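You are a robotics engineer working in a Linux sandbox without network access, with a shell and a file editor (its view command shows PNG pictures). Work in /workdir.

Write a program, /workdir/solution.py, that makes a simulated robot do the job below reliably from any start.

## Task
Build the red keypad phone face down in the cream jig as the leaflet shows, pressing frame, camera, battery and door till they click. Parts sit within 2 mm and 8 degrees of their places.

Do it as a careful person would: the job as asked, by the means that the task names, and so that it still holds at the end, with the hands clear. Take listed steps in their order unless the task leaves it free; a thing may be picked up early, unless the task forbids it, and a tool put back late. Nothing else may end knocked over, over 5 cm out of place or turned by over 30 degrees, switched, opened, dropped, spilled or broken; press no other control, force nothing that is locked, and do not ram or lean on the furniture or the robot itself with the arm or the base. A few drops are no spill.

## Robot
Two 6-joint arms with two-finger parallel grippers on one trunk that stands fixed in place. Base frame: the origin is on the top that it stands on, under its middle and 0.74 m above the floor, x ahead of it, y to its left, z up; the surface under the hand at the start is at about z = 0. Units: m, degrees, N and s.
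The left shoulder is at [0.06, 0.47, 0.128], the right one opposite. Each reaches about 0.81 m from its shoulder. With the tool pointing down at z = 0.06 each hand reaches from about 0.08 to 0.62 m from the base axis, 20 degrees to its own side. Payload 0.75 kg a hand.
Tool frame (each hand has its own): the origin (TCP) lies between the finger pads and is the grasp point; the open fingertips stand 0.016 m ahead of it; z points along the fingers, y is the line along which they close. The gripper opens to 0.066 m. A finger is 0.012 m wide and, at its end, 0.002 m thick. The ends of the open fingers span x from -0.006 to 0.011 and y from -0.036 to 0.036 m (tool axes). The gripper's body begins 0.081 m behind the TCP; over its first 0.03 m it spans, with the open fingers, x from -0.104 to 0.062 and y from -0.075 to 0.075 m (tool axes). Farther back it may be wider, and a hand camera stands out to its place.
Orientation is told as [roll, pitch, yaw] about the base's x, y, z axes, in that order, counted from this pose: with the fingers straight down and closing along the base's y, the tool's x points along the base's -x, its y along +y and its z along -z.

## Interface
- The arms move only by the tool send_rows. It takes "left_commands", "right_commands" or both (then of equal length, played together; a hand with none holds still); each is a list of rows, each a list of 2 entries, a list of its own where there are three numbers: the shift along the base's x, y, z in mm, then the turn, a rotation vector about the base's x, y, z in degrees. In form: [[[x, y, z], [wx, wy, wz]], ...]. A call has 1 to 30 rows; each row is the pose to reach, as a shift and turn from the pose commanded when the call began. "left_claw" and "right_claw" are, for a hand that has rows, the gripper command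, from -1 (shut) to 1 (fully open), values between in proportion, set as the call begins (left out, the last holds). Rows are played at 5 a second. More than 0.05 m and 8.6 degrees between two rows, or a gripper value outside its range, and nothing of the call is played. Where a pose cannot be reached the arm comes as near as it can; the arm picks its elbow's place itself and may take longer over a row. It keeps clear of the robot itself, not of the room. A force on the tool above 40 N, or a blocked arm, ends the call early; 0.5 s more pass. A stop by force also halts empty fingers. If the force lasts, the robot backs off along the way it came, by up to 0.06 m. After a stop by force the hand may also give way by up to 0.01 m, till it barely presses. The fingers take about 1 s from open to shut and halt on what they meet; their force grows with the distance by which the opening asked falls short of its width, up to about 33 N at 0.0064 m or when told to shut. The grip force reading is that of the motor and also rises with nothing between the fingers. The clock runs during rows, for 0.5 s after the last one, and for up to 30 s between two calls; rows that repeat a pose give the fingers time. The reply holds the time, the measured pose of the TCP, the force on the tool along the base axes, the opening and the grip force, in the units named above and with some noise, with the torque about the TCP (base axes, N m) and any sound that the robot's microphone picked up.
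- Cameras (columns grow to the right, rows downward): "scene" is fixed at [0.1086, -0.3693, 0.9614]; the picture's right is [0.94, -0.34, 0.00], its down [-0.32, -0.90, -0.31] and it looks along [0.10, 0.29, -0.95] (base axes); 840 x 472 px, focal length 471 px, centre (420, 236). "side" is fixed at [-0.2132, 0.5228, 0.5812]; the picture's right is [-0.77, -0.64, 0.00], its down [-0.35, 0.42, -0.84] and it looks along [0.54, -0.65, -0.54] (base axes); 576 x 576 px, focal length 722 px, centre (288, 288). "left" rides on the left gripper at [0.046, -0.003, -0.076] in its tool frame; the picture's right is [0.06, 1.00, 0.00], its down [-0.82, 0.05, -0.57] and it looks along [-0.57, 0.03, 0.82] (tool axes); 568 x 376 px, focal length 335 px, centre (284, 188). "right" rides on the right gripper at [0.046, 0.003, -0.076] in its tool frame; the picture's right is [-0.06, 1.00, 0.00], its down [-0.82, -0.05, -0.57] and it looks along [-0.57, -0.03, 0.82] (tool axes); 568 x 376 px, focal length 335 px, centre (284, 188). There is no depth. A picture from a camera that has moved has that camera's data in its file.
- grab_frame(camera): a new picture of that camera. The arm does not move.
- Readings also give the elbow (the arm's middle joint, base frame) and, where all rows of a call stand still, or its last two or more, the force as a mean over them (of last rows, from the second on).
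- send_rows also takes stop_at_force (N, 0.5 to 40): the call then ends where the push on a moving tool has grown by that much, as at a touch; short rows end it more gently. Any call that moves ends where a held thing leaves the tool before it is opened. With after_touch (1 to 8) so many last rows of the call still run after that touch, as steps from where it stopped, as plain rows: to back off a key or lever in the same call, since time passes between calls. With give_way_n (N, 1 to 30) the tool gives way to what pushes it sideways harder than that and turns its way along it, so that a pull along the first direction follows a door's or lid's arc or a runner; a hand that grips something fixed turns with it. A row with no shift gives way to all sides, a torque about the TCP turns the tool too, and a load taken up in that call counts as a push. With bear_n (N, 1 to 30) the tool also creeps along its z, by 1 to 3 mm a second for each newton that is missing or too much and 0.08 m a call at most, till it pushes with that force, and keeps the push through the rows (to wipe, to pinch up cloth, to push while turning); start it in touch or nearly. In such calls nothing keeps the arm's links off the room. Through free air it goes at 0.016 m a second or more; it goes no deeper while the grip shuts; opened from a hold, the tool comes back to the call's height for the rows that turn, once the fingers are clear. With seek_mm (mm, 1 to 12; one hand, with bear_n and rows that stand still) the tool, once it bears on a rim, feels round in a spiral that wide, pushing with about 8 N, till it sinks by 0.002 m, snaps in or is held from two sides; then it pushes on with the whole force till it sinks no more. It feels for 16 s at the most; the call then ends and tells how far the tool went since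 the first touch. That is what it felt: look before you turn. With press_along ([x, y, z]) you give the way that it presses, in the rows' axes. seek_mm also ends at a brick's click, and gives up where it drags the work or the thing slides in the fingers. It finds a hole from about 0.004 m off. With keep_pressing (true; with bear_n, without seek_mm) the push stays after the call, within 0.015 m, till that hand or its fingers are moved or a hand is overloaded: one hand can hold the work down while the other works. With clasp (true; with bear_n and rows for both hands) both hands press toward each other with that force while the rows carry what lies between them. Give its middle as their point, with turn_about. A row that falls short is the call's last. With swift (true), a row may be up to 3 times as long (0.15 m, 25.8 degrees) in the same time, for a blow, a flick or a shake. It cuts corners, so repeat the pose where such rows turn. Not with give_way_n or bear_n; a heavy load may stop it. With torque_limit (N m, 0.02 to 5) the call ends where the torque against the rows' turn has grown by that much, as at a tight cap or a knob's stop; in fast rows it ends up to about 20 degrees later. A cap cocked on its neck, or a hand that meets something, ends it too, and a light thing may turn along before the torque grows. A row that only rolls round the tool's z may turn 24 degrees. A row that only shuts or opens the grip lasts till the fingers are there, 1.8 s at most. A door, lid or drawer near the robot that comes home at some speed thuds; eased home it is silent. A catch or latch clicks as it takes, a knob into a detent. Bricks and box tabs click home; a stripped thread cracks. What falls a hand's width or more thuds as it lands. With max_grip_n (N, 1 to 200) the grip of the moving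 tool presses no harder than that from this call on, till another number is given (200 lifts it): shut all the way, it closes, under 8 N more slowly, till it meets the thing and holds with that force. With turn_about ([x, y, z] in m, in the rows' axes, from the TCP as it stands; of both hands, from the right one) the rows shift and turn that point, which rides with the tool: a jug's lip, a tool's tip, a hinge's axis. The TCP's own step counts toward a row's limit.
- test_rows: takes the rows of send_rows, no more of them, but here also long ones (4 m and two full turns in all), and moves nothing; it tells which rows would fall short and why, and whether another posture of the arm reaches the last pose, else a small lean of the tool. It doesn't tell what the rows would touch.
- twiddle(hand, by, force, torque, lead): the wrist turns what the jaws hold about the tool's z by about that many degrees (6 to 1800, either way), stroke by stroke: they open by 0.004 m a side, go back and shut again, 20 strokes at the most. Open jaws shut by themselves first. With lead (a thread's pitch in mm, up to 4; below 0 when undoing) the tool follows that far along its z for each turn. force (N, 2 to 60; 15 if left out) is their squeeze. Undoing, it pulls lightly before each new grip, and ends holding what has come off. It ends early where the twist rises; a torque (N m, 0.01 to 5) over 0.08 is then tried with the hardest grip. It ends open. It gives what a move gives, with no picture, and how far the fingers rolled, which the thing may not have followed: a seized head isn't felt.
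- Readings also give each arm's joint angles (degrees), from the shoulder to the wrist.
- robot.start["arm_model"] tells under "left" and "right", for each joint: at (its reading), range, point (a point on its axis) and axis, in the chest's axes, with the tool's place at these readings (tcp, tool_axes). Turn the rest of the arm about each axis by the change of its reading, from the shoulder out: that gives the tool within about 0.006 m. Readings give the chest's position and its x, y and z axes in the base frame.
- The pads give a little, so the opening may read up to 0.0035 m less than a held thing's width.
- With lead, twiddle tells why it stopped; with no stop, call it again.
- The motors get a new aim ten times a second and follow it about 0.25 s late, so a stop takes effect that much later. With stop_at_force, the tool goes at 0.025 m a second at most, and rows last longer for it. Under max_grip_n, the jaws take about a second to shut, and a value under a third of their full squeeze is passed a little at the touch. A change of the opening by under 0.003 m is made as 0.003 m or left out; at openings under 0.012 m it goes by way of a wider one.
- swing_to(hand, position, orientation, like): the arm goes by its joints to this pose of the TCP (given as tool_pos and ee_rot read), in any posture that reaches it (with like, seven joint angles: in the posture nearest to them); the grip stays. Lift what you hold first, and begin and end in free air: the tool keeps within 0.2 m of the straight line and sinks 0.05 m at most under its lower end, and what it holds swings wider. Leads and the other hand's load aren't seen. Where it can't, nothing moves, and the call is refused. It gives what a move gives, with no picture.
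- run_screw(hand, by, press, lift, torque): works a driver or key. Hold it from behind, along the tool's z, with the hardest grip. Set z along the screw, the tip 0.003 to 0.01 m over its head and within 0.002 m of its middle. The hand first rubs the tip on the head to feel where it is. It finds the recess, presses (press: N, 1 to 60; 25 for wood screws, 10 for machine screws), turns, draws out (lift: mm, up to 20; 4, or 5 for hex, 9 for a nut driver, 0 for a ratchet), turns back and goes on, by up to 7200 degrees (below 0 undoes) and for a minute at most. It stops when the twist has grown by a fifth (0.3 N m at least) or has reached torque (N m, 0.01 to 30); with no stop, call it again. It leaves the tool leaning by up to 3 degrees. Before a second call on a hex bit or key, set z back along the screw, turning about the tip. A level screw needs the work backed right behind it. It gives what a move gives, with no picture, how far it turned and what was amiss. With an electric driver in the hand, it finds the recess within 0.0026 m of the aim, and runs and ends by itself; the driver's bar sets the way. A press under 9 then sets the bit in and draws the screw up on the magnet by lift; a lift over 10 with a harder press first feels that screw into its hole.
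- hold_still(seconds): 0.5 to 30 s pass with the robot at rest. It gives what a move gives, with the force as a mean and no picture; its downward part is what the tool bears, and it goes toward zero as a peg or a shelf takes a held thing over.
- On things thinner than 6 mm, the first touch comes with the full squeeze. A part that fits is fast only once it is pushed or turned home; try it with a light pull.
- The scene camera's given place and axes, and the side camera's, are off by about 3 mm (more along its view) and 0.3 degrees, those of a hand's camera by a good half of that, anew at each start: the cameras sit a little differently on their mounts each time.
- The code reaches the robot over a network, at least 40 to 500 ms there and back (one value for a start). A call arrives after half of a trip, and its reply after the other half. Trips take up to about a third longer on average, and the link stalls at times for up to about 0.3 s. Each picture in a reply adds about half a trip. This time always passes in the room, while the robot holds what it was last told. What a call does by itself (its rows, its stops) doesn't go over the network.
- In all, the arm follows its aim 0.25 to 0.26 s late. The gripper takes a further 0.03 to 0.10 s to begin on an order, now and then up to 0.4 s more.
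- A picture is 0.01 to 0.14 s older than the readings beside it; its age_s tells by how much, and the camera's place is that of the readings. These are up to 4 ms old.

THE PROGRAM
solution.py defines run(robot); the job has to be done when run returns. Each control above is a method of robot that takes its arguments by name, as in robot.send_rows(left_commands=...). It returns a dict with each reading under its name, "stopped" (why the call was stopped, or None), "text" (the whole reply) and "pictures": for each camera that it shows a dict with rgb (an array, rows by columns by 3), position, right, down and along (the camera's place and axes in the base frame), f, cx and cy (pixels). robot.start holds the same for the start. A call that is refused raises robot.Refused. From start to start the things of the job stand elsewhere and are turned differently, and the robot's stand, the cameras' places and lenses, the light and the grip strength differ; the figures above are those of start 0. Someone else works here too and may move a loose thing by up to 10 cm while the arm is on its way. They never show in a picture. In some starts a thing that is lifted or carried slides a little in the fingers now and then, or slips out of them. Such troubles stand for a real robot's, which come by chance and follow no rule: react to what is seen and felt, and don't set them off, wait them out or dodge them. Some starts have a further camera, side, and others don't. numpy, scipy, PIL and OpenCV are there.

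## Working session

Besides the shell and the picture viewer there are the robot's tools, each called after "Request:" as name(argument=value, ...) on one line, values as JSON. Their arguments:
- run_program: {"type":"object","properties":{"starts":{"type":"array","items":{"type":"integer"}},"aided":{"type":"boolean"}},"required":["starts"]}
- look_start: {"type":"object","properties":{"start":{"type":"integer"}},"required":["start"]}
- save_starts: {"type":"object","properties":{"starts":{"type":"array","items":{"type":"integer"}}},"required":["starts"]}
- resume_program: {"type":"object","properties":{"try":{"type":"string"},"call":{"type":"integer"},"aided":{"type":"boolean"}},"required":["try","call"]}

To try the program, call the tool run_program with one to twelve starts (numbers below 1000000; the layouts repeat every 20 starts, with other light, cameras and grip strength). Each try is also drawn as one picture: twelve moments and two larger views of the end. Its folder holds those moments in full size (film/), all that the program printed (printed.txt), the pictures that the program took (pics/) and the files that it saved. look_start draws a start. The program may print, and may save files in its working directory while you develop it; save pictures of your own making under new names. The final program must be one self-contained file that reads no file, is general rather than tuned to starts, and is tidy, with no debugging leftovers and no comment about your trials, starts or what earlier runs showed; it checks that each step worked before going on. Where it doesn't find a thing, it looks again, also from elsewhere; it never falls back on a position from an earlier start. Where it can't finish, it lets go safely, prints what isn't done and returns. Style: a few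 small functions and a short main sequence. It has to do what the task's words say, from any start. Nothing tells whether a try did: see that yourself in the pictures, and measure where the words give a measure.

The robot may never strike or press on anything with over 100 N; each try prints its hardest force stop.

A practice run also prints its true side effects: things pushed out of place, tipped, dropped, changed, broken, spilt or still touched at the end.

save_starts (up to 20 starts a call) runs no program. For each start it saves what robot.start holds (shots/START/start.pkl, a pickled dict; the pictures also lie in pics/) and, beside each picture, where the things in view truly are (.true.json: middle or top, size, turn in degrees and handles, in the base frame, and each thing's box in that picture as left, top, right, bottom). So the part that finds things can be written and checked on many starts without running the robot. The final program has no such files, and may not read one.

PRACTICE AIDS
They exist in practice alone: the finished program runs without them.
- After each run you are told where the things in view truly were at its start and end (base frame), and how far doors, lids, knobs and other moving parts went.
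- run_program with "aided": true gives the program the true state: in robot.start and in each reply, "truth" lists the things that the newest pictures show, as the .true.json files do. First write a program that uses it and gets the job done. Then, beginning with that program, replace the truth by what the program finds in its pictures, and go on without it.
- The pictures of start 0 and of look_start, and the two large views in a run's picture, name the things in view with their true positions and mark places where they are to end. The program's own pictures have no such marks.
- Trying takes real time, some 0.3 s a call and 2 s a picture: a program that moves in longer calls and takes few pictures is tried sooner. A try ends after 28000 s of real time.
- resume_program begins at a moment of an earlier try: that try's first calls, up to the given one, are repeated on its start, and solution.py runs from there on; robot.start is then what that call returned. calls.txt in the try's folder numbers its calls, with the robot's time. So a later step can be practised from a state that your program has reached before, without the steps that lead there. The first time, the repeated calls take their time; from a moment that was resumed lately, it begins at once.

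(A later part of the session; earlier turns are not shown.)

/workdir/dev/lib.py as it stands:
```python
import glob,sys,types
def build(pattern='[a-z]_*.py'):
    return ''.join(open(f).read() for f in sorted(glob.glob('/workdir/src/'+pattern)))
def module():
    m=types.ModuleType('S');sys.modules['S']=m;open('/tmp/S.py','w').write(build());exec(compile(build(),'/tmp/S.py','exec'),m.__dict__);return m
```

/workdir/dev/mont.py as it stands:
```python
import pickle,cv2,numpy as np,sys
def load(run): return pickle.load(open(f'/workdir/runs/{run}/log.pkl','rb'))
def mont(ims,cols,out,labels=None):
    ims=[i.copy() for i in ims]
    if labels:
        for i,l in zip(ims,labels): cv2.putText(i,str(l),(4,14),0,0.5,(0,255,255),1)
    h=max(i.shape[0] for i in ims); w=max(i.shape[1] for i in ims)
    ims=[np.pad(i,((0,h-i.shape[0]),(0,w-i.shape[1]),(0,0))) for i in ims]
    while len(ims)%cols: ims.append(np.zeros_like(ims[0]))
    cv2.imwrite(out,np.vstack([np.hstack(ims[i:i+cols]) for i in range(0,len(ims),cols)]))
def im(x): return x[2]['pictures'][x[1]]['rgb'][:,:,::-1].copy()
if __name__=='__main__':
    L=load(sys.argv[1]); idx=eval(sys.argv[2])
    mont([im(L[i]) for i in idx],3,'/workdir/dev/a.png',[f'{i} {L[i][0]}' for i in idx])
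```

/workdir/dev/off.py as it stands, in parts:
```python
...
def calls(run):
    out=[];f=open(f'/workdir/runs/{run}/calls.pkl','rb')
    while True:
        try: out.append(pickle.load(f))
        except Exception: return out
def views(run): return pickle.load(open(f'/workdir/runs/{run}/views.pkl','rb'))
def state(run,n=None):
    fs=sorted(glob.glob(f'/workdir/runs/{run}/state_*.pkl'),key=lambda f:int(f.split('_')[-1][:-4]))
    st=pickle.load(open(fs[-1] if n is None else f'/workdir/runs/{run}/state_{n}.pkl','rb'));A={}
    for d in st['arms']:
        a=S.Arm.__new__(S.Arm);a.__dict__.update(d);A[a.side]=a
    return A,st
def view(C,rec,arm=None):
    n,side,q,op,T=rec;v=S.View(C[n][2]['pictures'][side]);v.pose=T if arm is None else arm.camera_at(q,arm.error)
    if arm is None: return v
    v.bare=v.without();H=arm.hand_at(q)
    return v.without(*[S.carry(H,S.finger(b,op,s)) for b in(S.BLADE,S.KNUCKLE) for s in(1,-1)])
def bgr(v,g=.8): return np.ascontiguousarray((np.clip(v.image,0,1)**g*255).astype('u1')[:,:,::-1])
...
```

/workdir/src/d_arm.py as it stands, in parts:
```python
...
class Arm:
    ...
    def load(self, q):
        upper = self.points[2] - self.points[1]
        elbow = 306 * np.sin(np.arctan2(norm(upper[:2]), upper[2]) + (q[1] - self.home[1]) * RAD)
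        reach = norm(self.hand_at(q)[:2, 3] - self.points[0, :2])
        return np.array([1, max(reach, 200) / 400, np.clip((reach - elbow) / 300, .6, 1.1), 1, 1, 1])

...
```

```bash
cd /workdir; cat src/d_arm.py src/e_task.py
```

```text
# ---------------------------------------------------------------- an arm
# The hand's origin lies between the ends of the fingers.  With the fingers straight down its z is up,
# they close along its y, and its camera rides on the -x side.

HAND = pose((3.4, 0, 16), np.diag([-1., 1, -1]))
JOINTS = [0, 1, 3, 4, 5, 6]
OPEN, CRUISE = 66, 50
BLADE = np.array([(-4.85, -.1, 0), (4.85, -.1, 0), (30, 6.9, 69), (-4.85, 2, 0), (-14.5, 22.9, 48)])
KNUCKLE = np.array([(-16, 9, 46), (-16, 60, 46), (33, 6, 66), (33, 60, 66)])
BULK = np.array([(x, y, z) for x, w, z in ((0, 38, 0), (-62, 75, 97), (107, 75, 97)) for y in (-w, w)])


def finger(points, opening, side):
    return (points + (0, opening / 2, 0)) * (1, side, 1)


def finger_edges(opening):
    rows = []
    for side in (1, -1):
        toe, heel, root, corner, ridge = finger(BLADE, opening, side)
        for a, b, count in ((toe, heel, 10), (heel, .7 * root + .3 * heel, 20), (.6 * ridge + .4 * corner, corner, 14)):
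            rows.append(line(*(a, b)[::side], LIGHTER, count=count)[1:-1])
    return np.vstack(rows)


def intrusion(T):
    """How far a hand at T reaches toward the pole in the robot's middle and the leaflet at the back."""
    points = carry(T, np.vstack([BULK, (BULK[2:] + BULK[[3, 5, 2, 4]]) / 2]))
    return max(0, np.max(70 - norm(points[:, :2]))) * 3 + max(0, np.max(points[:, 0] - 440 - .45 * points[:, 2]))


class Arm:
    """Joint angles are as the motors read them.  error holds what the six joints, the camera's mount
    (shift and turn) and the lean of the arm's foot are off by."""

    def __init__(self, robot, side):
        self.robot, self.side, self.sign = robot, side, 1 if side == "left" else -1
        model, chest = robot.start["arm_model"][side], np.array(robot.start["chest position"])
        self.q = self.home = np.array(model["at"])[JOINTS]
        self.limits = np.array(model["range"])[JOINTS].T
        self.points = 1000 * (np.array(model["point"])[JOINTS] + chest)
        self.axes = np.array(model["axis"])[JOINTS]
        self.axes /= norm(self.axes)[:, None]
        turn = Rotation.from_matrix(np.transpose(model["tool_axes"])).as_matrix()
        self.end = pose(1000 * (model["tcp"] + chest), turn) @ HAND
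        self.mount = inv(self.end) @ camera_pose(robot.start["pictures"][side])
        self.error, self.pitches = np.zeros(14), []
        # How far the command lies from a joint that turns down (row 0) or up (row 1), for its load.
        self.play = np.array([[-.34, -1.62, -1.1, -.1, -.15, -.25], [.34, -.36, -.12, .1, .15, .25]])
        self.read(robot.start)
        self.command = self.q + self.play.mean(0) * self.load(self.q)

    def chain(self, q):
        """The hand's pose at these joint angles, and its shift and turn for a degree of each."""
        T, points, axes = np.eye(4), [], []
        for point, axis, angle in zip(self.points, self.axes, q - self.home):
            points.append(carry(T, point))
            axes.append(T[:3, :3] @ axis)
            turn = cv2.Rodrigues(axis * angle * RAD)[0]
            T = T @ pose(point - turn @ point, turn)
        T = T @ self.end
        return T, np.c_[np.cross(axes, T[:3, 3] - points) * RAD, axes].T

    def invert(self, T, q):
        for _ in range(30):
            now, J = self.chain(q)
            miss = gap(T, now)
            if abs(miss).max() < .002:
                break
            step = np.linalg.solve(J.T @ J + .003 * np.eye(6), J.T @ miss)
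            q = np.clip(q + step * min(1, 20 / abs(step).max()), *self.limits)
        return q

    def foot(self, error):
        return nudge((*self.points[0], *error[12:], 0)) @ pose(-self.points[0])

    def hand_at(self, q, error=None):
        error = self.error if error is None else error
        return self.foot(error) @ self.chain(q + error[:6])[0]

    def camera_at(self, q, error):
        return self.hand_at(q, error) @ self.mount @ nudge(error[6:12])

    @property
    def hand(self):
        return self.hand_at(self.q)

    def bearing(self, place):
        return np.arctan2(*(place[:2] - self.points[0, :2])[::-1]) / RAD

    def joints(self, T):
        """The joint angles for a pose of the hand, or None where it is out of easy reach."""
        bearing, T = self.bearing(T[:3, 3]), inv(self.foot(self.error)) @ T
        q = self.invert(T, np.array([-self.sign * bearing, 10, 90, 0, 80, self.sign * wrap(heading(T) - bearing)]))
        fits = norm(gap(T, self.chain(q)[0])) < .1 and 25 < q[2] < 160 and 15 < q[4] < 121 and abs(q[5]) < 165
        return q - self.error[:6] if fits else None

    def load(self, q):
        upper = self.points[2] - self.points[1]
        elbow = 306 * np.sin(np.arctan2(norm(upper[:2]), upper[2]) + (q[1] - self.home[1]) * RAD)
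        reach = norm(self.hand_at(q)[:2, 3] - self.points[0, :2])
        return np.array([1, max(reach, 200) / 400, np.clip((reach - elbow) / 300, .6, 1.1), 1, 1, 1])

    def read(self, reply):
        self.reply, key = reply, self.side + "_"
        turn = Rotation.from_euler("xyz", reply[key + "ee_rot"], degrees=True).as_matrix() @ HAND[:3, :3]
        T = pose(1000 * np.array(reply[key + "tool_pos"]), turn) @ HAND
        q = np.array(reply[key + "joint angles"])[JOINTS]
        now, J = self.chain(q)
        self.q = q + np.linalg.solve(J.T @ J + np.eye(6), J.T @ gap(T, now))
        self.opening = 1000 * reply[key + "gripper_width"]

    def send(self, path, opening=None, **options):
        """Plays hand poses, as the motors would read them.  Gives the reason if the robot stopped early."""
        if opening is not None:
            options[self.side + "_claw"] = float(np.clip(2 * opening / OPEN - 1, -1, 1))
        for first in range(0, len(path), 30):
            part, start = path[first:first + 30], self.chain(self.command)[0] @ inv(HAND)
            rows = [gap(T @ inv(HAND), start).reshape(2, 3).tolist() for T in part]
            self.read(self.robot.send_rows(**{self.side + "_commands": rows}, **options))
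            if self.reply["stopped"]:
                self.command = self.q
                return self.reply["stopped"]
            self.command = self.invert(part[-1], self.q)

    def leg(self, start, end, pace):
        """Poses between two sets of joint angles, eased at both ends and never sagging below the line."""
        low, high = self.chain(start)[0][2, 3], self.chain(end)[0][2, 3]
        for count in itertools.count(1):
            shares = np.cumsum(np.minimum(np.minimum(np.arange(count) + 1, count - np.arange(count)), 2.5))
            path = [self.chain(start)[0]]
            for share in shares / shares[-1]:
                T = self.chain(start + share * (end - start))[0]
                path.append(raised(T, max(0, low + share * (high - low) - T[2, 3])))
            steps = np.array([gap(a, b) for a, b in zip(path, path[1:])])
            if norm(steps[:, :3]).max() < pace and norm(steps[:, 3:]).max() < 8:
                return path[1:]

    def drive(self, *waypoints, pace=40, rest=0, opening=None):
        """Goes through sets of joint angles, leading each joint by what friction and weight hold it back."""
        path, q, command, self.pitches = [], self.q, self.command, []
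        for goal in waypoints:
            lead = np.where(goal > q, self.play[1], self.play[0]) * self.load(goal)
            aim = np.where(abs(goal - q) > .012, goal + lead, command)
            path += self.leg(command, aim, pace)
            q, command = goal, aim
        return self.send(path + path[-1:] * rest, opening)

    def travel(self, goal, opening=None):
        """Up, over and down to a pose of the hand."""
        ends = [self.hand, goal]
        if norm(gap(*ends)[:2]) > 15 or norm(gap(*ends)[3:]) > 10:
            ends = [raised(T, CRUISE - T[2, 3]) for T in ends if T[2, 3] < CRUISE - 3] + [goal]
        else:
            ends = [goal]
        if self.joints(goal) is None:
            raise Trouble("a place is out of the %s arm's reach" % self.side)
        return self.drive(*(q for q in map(self.joints, ends) if q is not None), rest=1, opening=opening)

    def off(self, goal, length):
        """How far the ends of a thing of that length in the hand lie beside where they should."""
        miss = abs(local_gap(self.hand, goal))
        return max(miss[0], miss[1] + length / 2 * RAD * miss[5])

    def settle(self, goal, length, within=.4, height=.6, tries=24):
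        """Works the hand to a pose, till no end of a thing of that length is further off than within.

        The motors' aim scatters whenever it changes, most when the hand is told to turn.  So the hand is
        turned first, and then shifted by short pushes, between which friction holds the joints."""
        lever = length / 2 * RAD
        for _ in range(tries):
            miss = abs(local_gap(self.hand, goal))
            if self.off(goal, length) < within and miss[2] < height and miss[3:].max() < 1.2:
                return True
            rough = not self.pitches or lever * miss[5] > .8 * within or miss[3:].max() > 1 or miss[:3].max() > 5
            if self.turn(goal) if rough else self.push(goal[:3, 3], within - lever * miss[5], height):
                break
        return False

    def turn(self, goal):
        aim = self.invert(inv(self.foot(self.error)) @ goal, self.q + self.error[:6]) - self.error[:6]
        play = self.play * self.load(aim)
        hold = aim + play.mean(0)
        lead = np.where(abs(aim - self.q) > .25, aim + np.where(aim > self.q, play[1], play[0]), hold)
        lead[5] = aim[5] + np.sign(aim - self.q)[5] * .7
        stopped = self.send(self.leg(self.command, lead, 8) + [self.chain(hold)[0]] * 4)
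        self.pitches = [hold[1] + hold[2] + self.q[4]]
        return stopped

    def push(self, place, within, height):
        """One push toward a place, with the hand's commanded turn, and so its pitch, kept as it is."""
        q, play, pitch = self.q, (self.play * self.load(self.q))[:, :3], np.mean(self.pitches[-4:])
        J, miss = self.chain(q)[1][:3], place - self.hand[:3, 3]
        slack = pitch - q[4] - np.sum((q[:3] + play.mean(0))[1:])
        waist, wrist = np.linalg.solve(J[:2, [0, 4]], miss[:2])
        if abs(miss[2]) < .8 * height and abs(slack - wrist) < .35:
            step, share = np.array([waist, 0, 0]), np.array([0, .6, .4])
            hold = q[:3] + step + play.mean(0) + share * (slack - wrist)
            pulse = hold - share * .2 * np.sign(wrist) * (abs(wrist) * 3.8 > .6 * within)
        else:
            step = np.linalg.solve(J[:, :3] - np.outer(J[:, 4], (0, 1, 1)), miss - slack * J[:, 4])
            hold = q[:3] + step + play.mean(0)
            pulse = hold - (0, 0, .25 * np.sign(step[1]))
        needed, way = abs(step) > (.09 * within, .03, .1), np.int32(step > 0)
        pulse = np.where(needed, q[:3] + step + play[way, range(3)], pulse)
        turn, kept = self.chain(self.command)[0][:3, :3], self.pitches
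        stopped = self.send([pose(self.chain(np.r_[a, q[3], pitch - a[1] - a[2], q[5]])[0][:3, 3], turn)
                             for a in (pulse, pulse, hold, hold)])
        short = step - (self.q - q)[:3]
        self.play[way, range(3)] += needed * np.clip(.35 * short + .04 * np.sign(short) * (short * step > .75 * step ** 2), -.08, .08)
        self.pitches = kept + [hold[1] + hold[2] + self.q[4] + .12 * np.tanh(2.5 * np.sum((pulse - hold)[1:]))]
        return stopped

    def fingers(self, opening, **options):
        return self.send([self.chain(self.command)[0]], opening, **options)

    def look(self):
        view = View(self.robot.grab_frame(camera=self.side)["pictures"][self.side])
        self.q = self.invert(view.pose @ inv(self.mount), self.q)
        view.pose = self.camera_at(self.q, self.error)
        hidden = [carry(self.hand, finger(body, self.opening, side)) for body in (BLADE, KNUCKLE) for side in (1, -1)]
        view.bare = view.without()
        return view.without(*hidden)

    def vantage(self, place, distance, yaw=0, pitch=0, roll=0):
        """The hand's pose from which its camera looks at a place; yaw counts from the arm's bearing."""
        turn = Rotation.from_euler("xyz", (roll, pitch, self.bearing(place) + yaw), degrees=True).as_matrix()
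        return pose(place, turn) @ pose(-carry(self.mount, (0, 0, distance)))

    def park(self):
        """Draws back beside its own shoulder, and there sets the robot's command to the one kept here."""
        self.travel(flat(250, 390 * self.sign, 190, -20 * self.sign), OPEN)
        T = self.chain(self.command)[0]
        with contextlib.suppress(self.robot.Refused):
            self.read(self.robot.swing_to(
                hand=self.side, position=((T @ inv(HAND))[:3, 3] / 1000).tolist(),
                orientation=Rotation.from_matrix(T[:3, :3]).as_euler("xyz", degrees=True).tolist()))


# ---------------------------------------------------------------- finding things

REST, TABLE, JIG_TOP = 16, 0, 12
SPOTS = [flat(x, y) for x in (140, 270, 400) for y in range(-380, 300, 150)]
JIG_VIEWS = [(180, 0, 0, 0), (150, 60, 0, 0), (150, -60, 0, 0), (220, 0, -22, 0), (170, 0, 0, 25),
             (170, 0, 0, -25), (150, 0, 22, 0), (140, 125, 5, 0), (140, -125, 5, 0), (135, 0, 0, 0)]


def level(T, z=None):
    return flat(T[0, 3], T[1, 3], T[2, 3] if z is None else z, heading(T))


def calibrate(arm, jig):
    """Learns the arm's and its camera's errors, and the jig's pose, from views of the jig and the fingers."""
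    angles, jigs, tips = [], [], []
    spread = np.r_[[4] * 6, [2] * 3, [.25] * 3, .5, .5, 8, 8, .3, .02, .02, 2]
    arm.jig = jig.pose

    def predict(x):
        return [inv(arm.camera_at(q, x[:14])) @ jig.pose @ nudge(x[14:]) for q in angles] + \
               [inv(arm.mount @ nudge(x[6:12]))] * len(tips)

    for stance in JIG_VIEWS:
        goal = arm.vantage(arm.jig[:3, 3], *stance)
        if arm.joints(goal) is None or intrusion(goal):
            continue
        arm.travel(goal, OPEN)
        view = arm.look()
        tries = []
        for tilt in itertools.product((0, -4, 4), repeat=2):
            _, guess = search(view, jig.edges, arm.jig @ nudge((0, 0, 0, *tilt, 0)), 50, 24)
            tries.append(Sighting(view, jig.edges, guess, (9, 9, 9, 5, 5, 5), (9, 7, 5, 4, 3, 2, 1.5, 1.5)))
            if tries[-1].score > .85:
                break
        best = max(tries, key=lambda s: s.score)
        if best.score > .7 and best.shown > .4:
            angles.append(arm.q)
            jigs.append(best)
        tip = Sighting(view.bare, finger_edges(arm.opening), arm.hand, (3, 3, 3, .4, .4, .4), (12, 8, 5, 3, 2, 1.5))
        tips += [tip] if tip.score > .7 else []
        if jigs:
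            x = adjust(jigs + tips, predict, spread)
            arm.error, arm.jig = x[:14], jig.pose @ nudge(x[14:])
    if len(jigs) < 4:
        raise Trouble("the %s hand does not see the jig well enough" % arm.side)


class Bench:
    """The two arms, the jig and the parts."""

    def __init__(self, robot):
        self.robot, self.arms, self.busy = robot, [Arm(robot, "left"), Arm(robot, "right")], None
        self.jig, self.parts = kit()
        self.jig.built, self.edges = np.eye(4), self.jig.edges

    def use(self, arm):
        """Lets one arm work at a time."""
        if self.busy not in (None, arm):
            self.busy.park()
        self.busy = arm
        return arm

    def overview(self):
        self.use(None)
        return View(self.robot.grab_frame(camera="scene")["pictures"]["scene"])

    def survey(self):
        """Gives the jig and the larger parts a first place from the scene camera."""
        for arm in self.arms:
            arm.park()
        view = self.overview()
        for thing in [self.jig] + sorted(self.parts, key=lambda p: -p.size[0]):
            if thing.size[0] > 20:
                score, T = spot(view, thing, flat(290, -40, 0, -90), 340)
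                if score > .3:
                    thing.pose, view = T, view.without(thing.corners(T))
        if self.jig.pose is None:
            raise Trouble("the jig is not to be seen")
        self.jig.pose = level(self.jig.pose, JIG_TOP)

    def nearest(self, T):
        return sorted(self.arms, key=lambda arm: norm(arm.points[0, :2] - T[:2, 3]))

    def view_of(self, T, distance, stances, arms=None):
        """A hand's view of a place, from the first stance that is in reach and clear of the room."""
        options = [(intrusion(goal) + k, arm, goal) for arm in arms or self.nearest(T)[:1]
                   for k, stance in enumerate(stances) for goal in [arm.vantage(T[:3, 3], distance, *stance)]
                   if arm.joints(goal) is not None]
        if not options:
            return None
        _, arm, goal = min(options, key=lambda option: option[0])
        self.use(arm).travel(goal, OPEN)
        return arm.look()

    def leads(self, part):
        """Poses at which a part may lie: where it was last seen, then the best of ever more views."""
        if part.pose is not None:
            yield part.pose
        known = [p.pose for p in self.parts[::-1] if p.pose is not None and p.built is None and p.size[0] < 30]
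        around = part.pose if part.pose is not None else known[0] if known else self.jig.pose
        for place in [around, None] + sorted(SPOTS, key=lambda T: norm(gap(T, around)[:2])):
            if place is None:
                view, place, radius = self.overview(), flat(290, -40), 340
            else:
                view, radius = self.view_of(place, 240, [(0, 25), (0, 10), (0, -5), (40, 10), (-40, 10)]), 170
            if view:
                score, T = spot(view, part, flat(*place[:2, 3], 0, heading(around)), radius)
                if score > .35:
                    yield T

    def grasp(self, part, T):
        """The best arm for a part at T, and its hand's pose on the part."""
        seat, options = self.jig.pose @ part.base.built @ part.seat, []
        for arm, turn, lean in itertools.product(self.arms, (0, 180), (0, -3, 3, -6, 6, -9, 9, -12, 12, -15, 15)):
            hold = flat(0, 0, part.tips, turn) @ nudge((0, 0, 0, 0, lean, 0))
            qs = [arm.joints(raised(end @ hold, 25)) for end in (T, seat)]
            if all(q is not None and q[2] > 30 for q in qs):
                cost = 4 * abs(lean) + intrusion(T @ hold) + sum(abs(q[5]) / 20 + abs(q[2] - 85) / 10 for q in qs)
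                options.append((cost, arm, hold))
        if not options:
            raise Trouble("the %s is out of reach" % part.name)
        return min(options, key=lambda option: option[0])[1:]

    def locate(self, part):
        """Finds a part from two sides, and ends with the open hand over it."""
        for lead in self.leads(part):
            arm, hold = self.grasp(part, lead)
            yaw = wrap(heading(lead @ hold) - arm.bearing(lead[:3, 3]))
            stances = [(yaw + k * np.sign(yaw), 0) for k in (-70, 70, -45, 45)] + [(0, -15)]
            first = self.view_of(lead, 135, stances, [arm])
            one = first and recognise(first, part, lead, 45)
            if not one:
                continue
            part.pose = level(one.pose)
            other, hold = self.grasp(part, part.pose)
            if other is not arm:
                continue
            arm.travel(raised(part.pose @ hold, 22), min(OPEN, part.size[1] + 16))
            second = arm.look()
            two = recognise(second, part, part.pose, 20, 20)
            if two:
                x = adjust([one, two], lambda x: [inv(v.pose) @ part.pose @ nudge(x) for v in (first, second)],
                           (20, 20, 20, .5, .5, 10))
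                part.pose = level(part.pose @ nudge(x))
                return arm, hold
        raise Trouble("the %s is not to be found" % part.name)

    def pick(self, part):
        arm, hold = self.locate(part)
        arm.settle(part.pose @ hold, part.size[0], .8, .35)
        arm.fingers(0, max_grip_n=part.grip)
        hold = inv(arm.hand) @ part.pose
        hold[1, 3] = 0
        arm.drive(arm.joints(raised(arm.hand, 12)), pace=8)
        return arm, hold

    def aim(self, arm, part, hold):
        """From one picture: how the part sits in the hand, and where its seat is."""
        view = arm.look()
        held = Sighting(view, part.edges, arm.hand @ hold, (1.5, 1, .3, 1, 1, 3), (6, 4, 3, 2, 1.5, 1.5))
        base = Sighting(view.without(part.corners(held.pose)), self.edges, arm.jig, (.4, .4, .2, .1, .1, .15))
        return inv(arm.hand) @ held.pose, base.pose @ part.base.built @ part.seat

    def place(self, arm, part, hold):
        seat = arm.jig @ part.base.built @ part.seat
        arm.travel(raised(seat @ inv(hold), part.rim + 8))
        hold, seat = self.aim(arm, part, hold)
        arm.settle(raised(seat @ inv(hold), part.rim + 3), part.size[0], 1, 1.2)
        for _ in range(3):
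            arm.settle(raised(seat @ inv(hold), part.rim), part.size[0], .35)
            hold, seat = self.aim(arm, part, hold)
            if arm.off(seat @ inv(hold), part.size[0]) < .5:
                break
        arm.fingers(part.size[1] + 7)
        arm.drive(arm.joints(raised(arm.hand, 22)), pace=10, rest=1)

    def inspect(self, arm, part):
        arm.fingers(OPEN)
        view = arm.look()
        base = Sighting(view.without(part.corners(arm.jig @ part.base.built @ part.seat)), self.edges, arm.jig,
                        (.4, .4, .2, .1, .1, .15))
        seen = Sighting(view, part.edges, base.pose @ part.base.built @ part.seat, (2, 2, .5, 1, 1, 4), (8, 6, 4, 3, 2, 1.5))
        part.built = level(inv(base.pose) @ seen.pose, (part.base.built @ part.seat)[2, 3])
        covered = np.all(abs(carry(inv(part.built), self.edges[:, :3])[:, :2]) < part.size[:2] / 2 + 1, 1)
        self.edges = np.vstack([self.edges[~covered], moved(part.edges, part.built)])

    def fit(self, part):
        arm, hold = self.pick(part)
        self.place(arm, part, hold)
        self.inspect(arm, part)


def spot(view, thing, near, radius):
    """The best match of a thing in a wide view, on a rest or on the table."""
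    return max((search(view, thing.edges, level(near, z), radius, thing.period) for z in (REST, TABLE)),
               key=lambda match: match[0])


def recognise(view, part, near, radius, sweep=360):
    """A good sighting of a part close to a pose, or None."""
    for z in (near[2, 3], REST, TABLE, JIG_TOP - 2):
        _, guess = search(view, part.edges, level(near, z), radius, min(sweep, part.period))
        seen = Sighting(view, part.edges, guess, (3, 3, 2, 1, 1, 4))
        if seen.score > .6 and seen.shown > .3:
            return seen


def run(robot):
    bench = Bench(robot)
    bench.survey()
    for arm in bench.arms[::-1]:
        calibrate(bench.use(arm), bench.jig)
    for part in bench.parts:
        bench.fit(part)
    bench.use(None)
```

```bash
cd /workdir; cat dev/mk.py dev/hooks.py dev/off.py dev/x2.py
```

```text
import sys,lib
s=lib.build()
if sys.argv[1:]!=['final']:
    s+=open('/workdir/dev/hooks.py').read()+(open(sys.argv[1]).read() if sys.argv[1:] else '')
open('/workdir/solution.py','w').write(s);compile(s,'s','exec');print(len(s.split('\n')),'lines')


# ======== dev hooks
import pickle, time, os, traceback
np.set_printoptions(precision=2, suppress=True, linewidth=200)
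NM={'display':'display module','keymat':'rubber keymat','circuit board':'keypad circuit board','camera':'camera module','SIM card':'sim card','battery':'keypad battery'}
class Spy:
    def __init__(s, robot):
        s.r, s.start, s.Refused, s.n, s.truth, s.t = robot, robot.start, robot.Refused, 0, {}, 0
        s.f = open('calls.pkl', 'wb'); pickle.dump(('start', {}, robot.start), s.f)
    def __getattr__(s, name):
        def call(**kw):
            try: r = getattr(s.r, name)(**kw)
            except s.Refused as e:
                s.n += 1; print('   REFUSED', name, e); pickle.dump((name, kw, None), s.f); raise
            s.n += 1; s.t = r.get('t', s.t); pickle.dump((name, kw, r), s.f); s.f.flush()
            for t in r.get('truth') or []: s.truth[t['name']] = t
            extra = [l for l in r['text'].split('\n') if not l.startswith(('t:', 'left', 'right', 'chest', 'stops so far')) and l.strip()]
            if name != 'grab_frame' and (extra or r['stopped']): print('   ! #%d' % s.n, name, r['stopped'], extra)
            return r
        return call
SPY = None; VIEWS = []; VERB = 1
def p6(T): return np.r_[T[:3, 3], Rotation.from_matrix(T[:3, :3]).as_euler('xyz', degrees=True)]
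def tr(name):
    t = SPY.truth.get(NM.get(name, name))
    return t and np.r_[np.array(t['centre'][:2]) * 1000, np.array(t['foot_top_z']) * 1000, t['yaw']].round(1)
def after(owner, name, fn):
    old = owner[name] if isinstance(owner, dict) else getattr(owner, name)
    def new(*a, **k):
        n0 = SPY.n; r = old(*a, **k); fn(r, n0, *a, **k); return r
    if isinstance(owner, dict): owner[name] = new
    else: setattr(owner, name, new)
def _s(r, n0, s, view, edges, guess, *a, **k):
    if VERB > 1: print('     sight n%d score %.2f shown %.2f' % (len(edges), s.score, s.shown), local_gap(s.pose, guess))
after(Sighting, '__init__', _s)
after(Arm, 'settle', lambda r, n0, s, goal, *a, **k: VERB and print('   settle %s %d calls' % (r, SPY.n - n0), local_gap(s.hand, goal)))
after(Bench, 'aim', lambda r, n0, s, arm, p, hold: VERB and print('   aim #%d' % (SPY.n + BASE), 'hold', p6(r[0]), 'part on seat', local_gap(arm.hand @ r[0], r[1])))
after(Arm, 'look', lambda r, n0, s: VIEWS.append((SPY.n, s.side, s.q.copy(), s.opening, r.pose)))
after(globals(), 'calibrate', lambda r, n0, arm, jig: print('cal', arm.side, arm.error, p6(arm.jig), 't', SPY.t))
after(Bench, 'locate', lambda r, n0, s, p: print(' located #%d' % SPY.n, p.name, r[0].side, p6(p.pose)[[0, 1, 2, 5]], 'true', tr(p.name), 'hold', p6(r[1])[[4, 5]]))
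after(Bench, 'pick', lambda r, n0, s, p: r and print(' picked #%d' % SPY.n, 'width %.1f' % r[0].opening, 'force', r[0].reply[r[0].side + '_grasp_force'], 'hold', p6(r[1])))
def _f(r, n0, s, p):
    print('FIT #%d t%.0f' % (SPY.n, SPY.t), p.name, p6(inv(p.base.built @ p.seat) @ p.built)[[0, 1, 5]], 'true', tr(p.name)); save(s)
after(Bench, 'fit', _f)
def save(b):
    r = b.robot; b.robot = None
    for a in b.arms: a.robot = None
    import io
    st = dict(arms=[dict(a.__dict__) for a in b.arms], busy=b.busy and b.busy.side, edges=b.edges, things=[(t.pose, t.built) for t in [b.jig] + b.parts])
    pickle.dump(st, open('state_%d.pkl' % (SPY.n + BASE), 'wb')); b.robot = r
    for a in b.arms: a.robot = r
def restore(robot, path):
    st = pickle.load(open(path, 'rb')); b = Bench.__new__(Bench); b.robot = robot; b.jig, b.parts = kit(); b.edges = st['edges']; b.arms = []
    for d in st['arms']:
        a = Arm.__new__(Arm); a.__dict__.update(d); a.robot = robot; b.arms.append(a)
    b.busy = {a.side: a for a in b.arms}.get(st['busy'])
    for t, (T, B) in zip([b.jig] + b.parts, st['things']): t.pose, t.built = T, B
    return b
BASE = 0; final_run = run; main = None
def run(robot):
    global SPY
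    SPY = Spy(robot); t0 = time.time()
    try: (main or final_run)(SPY)
    except Exception: print(traceback.format_exc()[-1200:])
    pickle.dump(VIEWS, open('views.pkl', 'wb')); print('calls', SPY.n, 'sim', SPY.t, 'real %.0f' % (time.time() - t0), 'cpu %.0f' % time.process_time())
import lib;S=lib.module()
import pickle,numpy as np,cv2,glob,types
from scipy.spatial.transform import Rotation
np.set_printoptions(precision=2,suppress=True,linewidth=200)
def p6(T): return np.r_[T[:3,3],Rotation.from_matrix(T[:3,:3]).as_euler('xyz',degrees=True)]
def calls(run):
    out=[];f=open(f'/workdir/runs/{run}/calls.pkl','rb')
    while True:
        try: out.append(pickle.load(f))
        except Exception: return out
def views(run): return pickle.load(open(f'/workdir/runs/{run}/views.pkl','rb'))
def state(run,n=None):
    fs=sorted(glob.glob(f'/workdir/runs/{run}/state_*.pkl'),key=lambda f:int(f.split('_')[-1][:-4]))
    st=pickle.load(open(fs[-1] if n is None else f'/workdir/runs/{run}/state_{n}.pkl','rb'));A={}
    for d in st['arms']:
        a=S.Arm.__new__(S.Arm);a.__dict__.update(d);A[a.side]=a
    return A,st
def view(C,rec,arm=None):
    n,side,q,op,T=rec;v=S.View(C[n][2]['pictures'][side]);v.pose=T if arm is None else arm.camera_at(q,arm.error)
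    if arm is None: return v
    v.bare=v.without();H=arm.hand_at(q)
    return v.without(*[S.carry(H,S.finger(b,op,s)) for b in(S.BLADE,S.KNUCKLE) for s in(1,-1)])
def bgr(v,g=.8): return np.ascontiguousarray((np.clip(v.image,0,1)**g*255).astype('u1')[:,:,::-1])
def overlay(v,items,box=None,k=2,g=.8):
    a=bgr(v,g);a[v.clear<.5]//=2
    x0,y0,x1,y1=box or (0,0,a.shape[1],a.shape[0]);a=cv2.resize(a[y0:y1,x0:x1],None,fx=k,fy=k,interpolation=cv2.INTER_CUBIC)
    for edges,T in items:
        Tc=S.inv(v.pose)@T;d,J,sh,ok=S.trace(v,edges,Tc,1.5)
        for u,e,o,s in zip(v.pixels(S.carry(Tc,S.facing(edges,S.inv(Tc)[:3,3]))),d,ok,sh):
            if s: cv2.circle(a,tuple(np.round(((u-(x0,y0)+.5)*k-.5)*16).astype(int).tolist()),14,(0,255,0) if o and abs(e)<.7 else (0,0,255),-1,cv2.LINE_AA,4)
    return a
from mont import mont
def rect(v,T,z,box,k=10,g=.6):
    x0,x1,y0,y1=box
    X,Y=np.meshgrid(np.arange(x0,x1,1/k),np.arange(y1,y0,-1/k));P=np.stack([X,Y,0*X+z],-1)
    a=S.lookup(v.image,v.pixels(S.carry(S.inv(v.pose)@T,P)));a=np.ascontiguousarray((np.clip(a,0,1)**g*255).astype('u1')[:,:,::-1])
    for x in range(int(np.ceil(x0)),int(x1)+1):
        u=int((x-x0)*k);cv2.line(a,(u,0),(u,9 if x%5==0 else 4),(0,255,255),1)
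        if x%10==0: cv2.putText(a,str(x),(u-8,22),0,.4,(0,255,255),1)
    for y in range(int(np.ceil(y0)),int(y1)+1):
        u=int((y1-y)*k);cv2.line(a,(0,u),(9 if y%5==0 else 4,u),(0,255,255),1)
        if y%10==0: cv2.putText(a,str(y),(11,u+4),0,.4,(0,255,255),1)
    return a
VERB = 1
def main(robot):
    global VERB
    b = Bench(robot); b.survey()
    for arm in b.arms[::-1]: calibrate(b.use(arm), b.jig)
    save(b); VERB = 2
    for p in b.parts[:6]: b.fit(p)
```

```bash
cd /workdir; grep -v "^     sight" runs/021_start0/printed.txt | cut -c1-170; echo; sed -n 68,100p runs/021_start0/printed.txt | cut -c1-150; ls runs/021_start0 runs/021_start0/film
```

```text
cal right [-2.51  0.36 -0.11  6.66  0.78 -5.24 -0.06 -0.73  0.4   0.06 -0.17  0.11  0.14 -0.62] [261.13  14.18  11.99  -0.     0.   -90.12] t 53.3
cal left [-1.23 -0.42 -0.09  2.84  1.22  2.92 -1.74 -0.3   2.51 -0.1   0.04  0.15  0.27  0.27] [258.39   9.36  11.94   0.    -0.   -90.01] t 98.4
 located #53 front housing left [214.23 183.98  19.92 -76.  ] true [216. 182.  16.  23. -77.] hold [0. 0.]
   settle True 3 calls [ 0.31  0.05 -0.1  -0.08 -0.06  0.02]
 picked #58 width 0.0 force 18.9 hold [-0.23  0.   -1.06 -0.17  0.01  0.09]
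   aim #60 hold [-0.23  0.   -1.06 -0.17  0.01  0.09] part on seat [ 0.67 -1.66  9.03  0.06 -0.07 -0.03]
   settle True 2 calls [-0.24  0.39 -0.9  -0.15  0.27 -0.18]
   settle True 5 calls [-0.1   0.04 -0.33 -0.03  0.1   0.2 ]
   aim #68 hold [-0.23  0.   -1.06 -0.17  0.01  0.09] part on seat [-0.22  0.22  2.42  0.    0.1   0.24]
FIT #72 t133 front housing [-0.01 -0.52 -1.55] true [216. 182.  16.  23. -77.]
 located #76 display left [290.38 144.76  16.24 -85.07] true [292. 145.  16.  19. -85.] hold [0. 0.]
   settle True 5 calls [ 0.34  0.54 -0.03 -0.01 -0.07 -0.02]
 picked #83 width 33.5 force 9.4 hold [-0.35  0.   -1.45 -0.16  0.05 -0.07]
   aim #85 hold [ 0.51  0.07 -1.49  0.06  0.16  0.12] part on seat [ 0.44 -0.67  9.64  0.3   0.16  0.42]
   settle True 3 calls [ 0.3   0.07 -1.05  0.22 -0.33 -0.14]
   settle True 4 calls [ 0.22  0.13  0.58  0.12 -0.05 -0.15]
   aim #93 hold [ 0.52  0.04 -1.46 -0.25  0.12  0.04] part on seat [ 0.25  0.35  2.93 -0.13 -0.14 -0.18]
FIT #97 t168 display [ 0.54  0.43 -0.16] true [259. -12.  12.  15. -92.]
 located #101 keymat left [283.51 220.56  16.23 -85.18] true [286. 221.  16.  19. -85.] hold [0. 0.]
   settle True 3 calls [-0.41  0.08 -0.27 -0.09  0.26 -0.1 ]
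 picked #106 width 35.5 force 7.1 hold [-0.15  0.   -1.12 -0.02 -0.06  0.13]
   aim #108 hold [ 0.03  0.09 -1.04 -0.49 -0.22  0.1 ] part on seat [ 0.56 -2.    7.92 -0.46 -0.04  0.  ]
   settle True 2 calls [ 0.6  -0.48 -0.88 -0.12  0.09  0.22]
   settle True 3 calls [-0.12  0.03  0.02 -0.12  0.06  0.03]
   aim #114 hold [ 0.03  0.1  -1.   -0.82 -0.96  0.03] part on seat [ 0.02  0.16  2.35 -0.31 -0.71 -0.05]
FIT #118 t197 keymat [ 0.31  0.2  -0.01] true [260.  32.  12.  15. -91.]
 located #133 microphone right [ 218.34 -177.72   16.71  -70.91] true [ 218. -182.   16.   19.  -71.] hold [  0. 180.]
   settle True 3 calls [-0.44 -0.    0.15  0.09  0.33 -0.17]
 picked #138 width 7.0 force 21.0 hold [  -0.95    0.     -1.62   -0.27   -0.05 -179.82]
   aim #140 hold [   0.11   -0.04   -1.61   -0.29   -0.11 -179.94] part on seat [-0.4  -1.94  7.69 -0.26 -0.53 -0.23]
   settle True 3 calls [-0.5   0.03 -0.78  0.08  0.07  0.35]
   settle True 4 calls [ 0.16 -0.03  0.3   0.01  0.05  0.26]
   aim #148 hold [   0.12   -0.03   -1.62   -0.29   -0.1  -179.61] part on seat [-0.24  0.63  2.58 -0.07 -0.07  0.62]
   settle True 1 calls [ 0.04 -0.09  0.52  0.07  0.13  0.49]
   aim #150 hold [   0.11   -0.03   -1.63   -0.29   -0.08 -179.39] part on seat [ 0.12  0.42  2.78 -0.1  -0.17  0.78]
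FIT #154 t247 microphone [ 0.6   0.44 -0.46] true [261.  58.  12.  15. -92.]
 located #160 earpiece right [ 240.1  -364.1     5.02  -92.67] true [ 202. -135.   16.   19.  -71.] hold [  0. 180.]
   settle False 24 calls [ 1.92 -2.31  1.64 -0.55 -0.51  0.15]
 picked #186 width 0.0 force 25.6 hold [ -1.49   0.    -2.67  -0.21  -0.25 179.96]
   aim #188 hold [ -1.56   0.    -2.67  -0.25  -0.26 179.05] part on seat [ 5.25 -3.57 -2.81 -0.9  -1.92 -0.71]
   settle True 7 calls [-0.34  0.35 -1.08  0.21  0.37 -0.09]
   settle True 15 calls [-0.1  -0.15 -0.01  0.03 -0.05 -0.05]
   aim #211 hold [ -1.12  -0.01  -2.67  -0.25  -0.26 178.93] part on seat [-0.59  0.2   2.34 -0.12  0.01 -0.12]
   settle True 20 calls [-0.23 -0.15  0.27  0.11  0.    0.24]
   aim #232 hold [ -1.29  -0.    -2.67  -0.32  -0.27 177.39] part on seat [ 0.51  0.42  2.64 -0.21 -0.06 -1.24]
   settle True 8 calls [-0.34 -0.01 -0.05  0.25  0.14  0.07]
   aim #241 hold [ -1.17  -0.01  -2.67  -0.32  -0.27 177.36] part on seat [ 0.12  0.55  2.32 -0.31 -0.19  0.09]
FIT #245 t378 earpiece [ 0.7  -0.57 -0.13] true [ 202. -135.   16.   19.  -71.]
 located #251 circuit board left [366.32 190.98  16.39 -85.1 ] true [368. 191.  16.  19. -85.] hold [0. 0.]
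   settle True 3 calls [0.56 0.03 0.01 0.09 0.11 0.16]
 picked #256 width 42.1 force 9.0 hold [ 0.08  0.    0.76  0.13 -0.23  0.06]
   aim #258 hold [0.03 0.06 0.37 0.12 0.01 0.16] part on seat [ 0.96 -1.92 10.5   0.03  0.34 -0.01]
   settle True 3 calls [ 0.15  0.   -0.46 -0.01 -0.01 -0.06]
   settle True 9 calls [ 0.08  0.13 -0.36  0.   -0.11 -0.02]
   aim #271 hold [-0.02  0.06  0.41  0.07 -0.07  0.13] part on seat [-0.13  0.06  2.75  0.04 -0.17 -0.12]
FIT #275 t421 circuit board [-0.05  0.03 -0.08] true [259.  10.  15.  18. -92.]
calls 275 sim 421.0 real 361 cpu 17

   aim #148 hold [   0.12   -0.03   -1.62   -0.29   -0.1  -179.61] part on seat [-0.24  0.63  2.58 -0.07 -0.07  0.62]
   settle True 1 calls [ 0.04 -0.09  0.52  0.07  0.13  0.49]
     sight n24 score 0.94 shown 0.71 [ 0.01 -0.   -0.01 -0.    0.01  0.22]
     sight n776 score 0.60 shown 0.27 [ 0.09  0.62  0.09  0.01 -0.01  0.07]
   aim #150 hold [   0.11   -0.03   -1.63   -0.29   -0.08 -179.39] part on seat [ 0.12  0.42  2.78 -0.1  -0.17  0.78]
     sight n776 score 0.71 shown 0.37 [ 0.15  0.83  0.01  0.01 -0.06  0.07]
     sight n24 score 1.00 shown 1.00 [ 0.6   0.44 -0.11  0.01  0.08 -0.46]
FIT #154 t247 microphone [ 0.6   0.44 -0.46] true [261.  58.  12.  15. -92.]
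     sight n30 score 0.63 shown 1.00 [0.28 0.12 0.64 0.02 0.08 1.69]
     sight n30 score 0.37 shown 1.00 [-0.04  0.31  0.72 -0.03  0.05 -1.58]
     sight n30 score 0.57 shown 1.00 [-0.14  0.06 -1.38 -0.03  0.27 -1.64]
     sight n30 score 0.67 shown 1.00 [ 0.09 -0.02 -0.34 -0.04 -0.04 -1.49]
 located #160 earpiece right [ 240.1  -364.1     5.02  -92.67] true [ 202. -135.   16.   19.  -71.] hold [  0. 180.]
   settle False 24 calls [ 1.92 -2.31  1.64 -0.55 -0.51  0.15]
 picked #186 width 0.0 force 25.6 hold [ -1.49   0.    -2.67  -0.21  -0.25 179.96]
     sight n30 score 0.19 shown 0.17 [ 0.07 -0.   -0.   -0.04  0.   -0.91]
     sight n800 score 0.69 shown 0.29 [-0.29 -0.28 -0.03  0.02 -0.11 -0.03]
   aim #188 hold [ -1.56   0.    -2.67  -0.25  -0.26 179.05] part on seat [ 5.25 -3.57 -2.81 -0.9  -1.92 -0.71]
   settle True 7 calls [-0.34  0.35 -1.08  0.21  0.37 -0.09]
   settle True 15 calls [-0.1  -0.15 -0.01  0.03 -0.05 -0.05]
     sight n30 score 0.06 shown 0.07 [-0.44 -0.    0.01 -0.01 -0.   -0.12]
     sight n800 score 0.67 shown 0.32 [ 0.12 -0.1  -0.01  0.02 -0.15 -0.04]
   aim #211 hold [ -1.12  -0.01  -2.67  -0.25  -0.26 178.93] part on seat [-0.59  0.2   2.34 -0.12  0.01 -0.12]
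   settle True 20 calls [-0.23 -0.15  0.27  0.11  0.    0.24]
     sight n30 score 0.12 shown 0.07 [ 0.17  0.   -0.   -0.07  0.   -1.54]
     sight n800 score 0.69 shown 0.31 [-0.19  0.01  0.05  0.   -0.12 -0.05]
   aim #232 hold [ -1.29  -0.    -2.67  -0.32  -0.27 177.39] part on seat [ 0.51  0.42  2.64 -0.21 -0.06 -1.24]
   settle True 8 calls [-0.34 -0.01 -0.05  0.25  0.14  0.07]
     sight n30 score 0.06 shown 0.07 [-0.12  0.    0.   -0.   -0.   -0.03]
     sight n800 score 0.71 shown 0.31 [-0.16 -0.09  0.05  0.03 -0.14 -0.06]
   aim #241 hold [ -1.17  -0.01  -2.67  -0.32  -0.27 177.36] part on seat [ 0.12  0.55  2.32 -0.31 -0.19  0.09]
     sight n800 score 0.61 shown 0.99 [ 0.1   0.18 -0.18 -0.02 -0.01 -0.03]
     sight n30 score 0.07 shown 1.00 [ 0.7  -0.57 -0.02  0.   -0.   -0.13]
runs/021_start0:
calls.pkl
calls.txt
film
film.png
pics
printed.txt
solution.py
state_118.pkl
state_154.pkl
state_245.pkl
state_275.pkl
state_49.pkl
state_72.pkl
state_97.pkl
views.pkl

runs/021_start0/film:
00_0s.png
01_24s.png
02_46s.png
03_73s.png
04_106s.png
05_129s.png
06_162s.png
07_192s.png
08_235s.png
09_293s.png
10_345s.png
11_421s.png
```

View /workdir/start0/pics/000_scene.png

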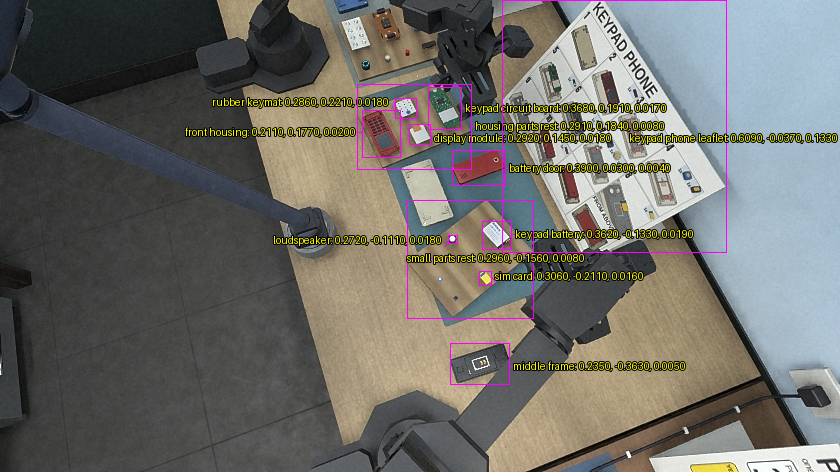

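```bash
cd /workdir; ls shots/0 shots/0/pics; python - <<'E'
import json,glob,numpy as np
np.set_printoptions(precision=0,suppress=True,linewidth=220)
for s in range(20):
    T={}
    for f in glob.glob(f'shots/{s}/**/*.true.json',recursive=True):
        d=json.load(open(f))
        d=d if isinstance(d,list) else d.get('things',d)
        for t in d: T[t['name']]=t
    if s==0: print(T['small parts rest']); print(T.keys())
    r=T.get('small parts rest')
    if not r: print(s,'none');continue
    a=np.radians(r['yaw']);R=np.array([[np.cos(a),np.sin(a)],[-np.sin(a),np.cos(a)]])
    o=[]
    for n in ['earpiece','microphone','camera module','loudspeaker','vibration motor','sim card','keypad battery']:
        if n in T: o.append(n[:3]+str(R@(np.array(T[n]['centre'][:2])-r['centre'][:2])*1000))
    print(s,np.array(r['centre'][:2])*1000,r['yaw'],' '.join(o))
E
```

```text
shots/0:
pics
start.pkl

shots/0/pics:
000_left.json
000_left.png
000_left.true.json
000_right.json
000_right.png
000_right.true.json
000_scene.json
000_scene.png
000_scene.true.json
000_side.json
000_side.png
000_side.true.json
{'name': 'small parts rest', 'centre': [0.296, -0.156, 0.008], 'size': [0.15, 0.22, 0.016], 'yaw': -71.0, 'tilt': 0, 'foot_top_z': [0.0, 0.016], 'box': [0, 0, 117, 94]}
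dict_keys(['front housing', 'rubber keymat', 'display module', 'earpiece', 'microphone', 'keypad circuit board', 'loudspeaker', 'vibration motor', 'sim card', 'middle frame', 'camera module', 'keypad battery', 'battery door', 'housing parts rest', 'small parts rest', 'keypad phone leaflet'])
0 [ 296. -156.] -71.0 ear[-50. -82.] mic[ -1. -82.] cam[ 50. -83.] lou[-50.  -8.] vib[ 5. -8.] sim[55. -8.] key[-0. 70.]
1 [ 248. -190.] -113.0 ear[-50. -82.] mic[  1. -82.] cam[ 51. -82.] lou[-50.  -8.] vib[ 5. -8.] sim[56. -8.] key[ 1. 70.]
2 [ 235. -229.] -65.0 ear[-50. -81.] mic[ -0. -81.] cam[ 50. -82.] lou[-50.  -8.] vib[ 4. -7.] sim[55. -8.] key[-1. 70.]
3 none
4 [ 220. -245.] -99.0 ear[-51. -82.] mic[ -0. -82.] cam[ 49. -82.] lou[-49.  -8.] vib[ 5. -8.] sim[55. -8.] key[ 1. 70.]
5 [ 314. -192.] -107.0 ear[-50. -82.] mic[ -0. -82.] cam[ 50. -82.] lou[-50.  -8.] vib[ 6. -8.] sim[56. -8.] key[ 0. 70.]
6 [ 243. -275.] -94.0 ear[-49. -83.] mic[  1. -82.] cam[ 51. -82.] lou[-50.  -8.] vib[ 6. -9.] sim[56. -8.] key[ 0. 70.]
7 [ 257. -205.] -58.0 lou[-51.  -7.] sim[55. -8.] key[ 0. 70.]
8 [ 234. -319.] -100.0 ear[-50. -82.] cam[ 50. -82.] lou[-50.  -8.] vib[ 4. -7.] sim[55. -8.] key[-1. 70.]
9 [ 200. -186.] -57.0 ear[-49. -83.] mic[  1. -82.] cam[ 51. -82.] lou[-50.  -8.] vib[ 5. -8.] sim[55. -7.] key[-1. 70.]
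10 [ 308. -176.] -89.0 ear[-50. -82.] cam[ 50. -82.] lou[-50.  -8.] vib[ 5. -8.] sim[55. -8.] key[ 0. 70.]
11 [ 357. -259.] -92.0 ear[-50. -82.] cam[ 50. -81.] lou[-50.  -8.] vib[ 5. -8.] sim[55. -8.] key[ 1. 70.]
12 [ 258. -283.] -113.0 ear[-49. -83.] cam[ 51. -82.] lou[-50.  -8.] vib[ 5. -8.] sim[55. -7.] key[-1. 70.]
13 [ 272. -185.] -84.0 ear[-50. -82.] cam[ 50. -82.] lou[-50.  -8.] sim[55. -8.] key[ 0. 70.]
14 [ 333. -213.] -106.0 lou[-51.  -8.] sim[54. -8.] key[-0. 70.]
15 [ 330. -162.] -96.0 ear[-51. -82.] mic[ -0. -81.] cam[ 49. -82.] lou[-51.  -7.] vib[ 5. -8.] sim[55. -8.] key[-0. 70.]
16 none
17 [ 370. -208.] -92.0 lou[-50.  -8.] vib[ 5. -8.] sim[55. -7.] key[-0. 70.]
18 [ 333. -286.] -93.0 lou[-50.  -8.] sim[56. -9.] key[ 0. 70.]
19 [ 219. -194.] -88.0 ear[-50. -81.] cam[ 50. -82.] lou[-49.  -7.] vib[ 6. -7.] sim[56. -8.] key[ 0. 70.]
```

```bash
cd /workdir/dev; cat lib.py mont.py; python - <<'E'
from off import *
C=calls('021_start0');V=views('021_start0')
print([(v[0],v[1][0]) for v in V])
A,st=state('021_start0')
ims=[bgr(view(C,v)) for v in V if 118<v[0]<162 and v[0] not in (140,148,150)]
print(len(ims))
cv2.imwrite('a.png',mont(ims[:9],3))
E
```

```text
import glob,sys,types
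def build(pattern='[a-z]_*.py'):
    return ''.join(open(f).read() for f in sorted(glob.glob('/workdir/src/'+pattern)))
def module():
    m=types.ModuleType('S');sys.modules['S']=m;open('/tmp/S.py','w').write(build());exec(compile(build(),'/tmp/S.py','exec'),m.__dict__);return m
import pickle,cv2,numpy as np,sys
def load(run): return pickle.load(open(f'/workdir/runs/{run}/log.pkl','rb'))
def mont(ims,cols,out,labels=None):
    ims=[i.copy() for i in ims]
    if labels:
        for i,l in zip(ims,labels): cv2.putText(i,str(l),(4,14),0,0.5,(0,255,255),1)
    h=max(i.shape[0] for i in ims); w=max(i.shape[1] for i in ims)
    ims=[np.pad(i,((0,h-i.shape[0]),(0,w-i.shape[1]),(0,0))) for i in ims]
    while len(ims)%cols: ims.append(np.zeros_like(ims[0]))
    cv2.imwrite(out,np.vstack([np.hstack(ims[i:i+cols]) for i in range(0,len(ims),cols)]))
def im(x): return x[2]['pictures'][x[1]]['rgb'][:,:,::-1].copy()
if __name__=='__main__':
    L=load(sys.argv[1]); idx=eval(sys.argv[2])
    mont([im(L[i]) for i in idx],3,'/workdir/dev/a.png',[f'{i} {L[i][0]}' for i in idx])
[(7, 'r'), (9, 'r'), (11, 'r'), (13, 'r'), (15, 'r'), (17, 'r'), (19, 'r'), (21, 'r'), (24, 'r'), (26, 'r'), (30, 'l'), (32, 'l'), (34, 'l'), (36, 'l'), (38, 'l'), (40, 'l'), (42, 'l'), (44, 'l'), (47, 'l'), (49, 'l'), (51, 'l'), (53, 'l'), (60, 'l'), (68, 'l'), (72, 'l'), (74, 'l'), (76, 'l'), (85, 'l'), (93, 'l'), (97, 'l'), (99, 'l'), (101, 'l'), (108, 'l'), (114, 'l'), (118, 'l'), (122, 'r'), (124, 'r'), (129, 'r'), (131, 'r'), (133, 'r'), (140, 'r'), (148, 'r'), (150, 'r'), (154, 'r'), (156, 'r'), (158, 'r'), (160, 'r'), (188, 'r'), (211, 'r'), (232, 'r'), (241, 'r'), (245, 'r'), (249, 'l'), (251, 'l'), (258, 'l'), (271, 'l'), (275, 'l')]
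9Traceback (most recent call last):
  File "<stdin>", line 7, in <module>
TypeError: mont() missing 1 required positional argument: 'out'
```

```bash
cd /workdir/dev; python - <<'E'
from off import *
C=calls('021_start0');V=views('021_start0')
sel=[v for v in V if v[0] in (51,53,122,124,129,131,133,156,160)]
mont([bgr(view(C,v)) for v in sel],3,'a.png',[v[0] for v in sel])
E
```

```text
(no output)
```

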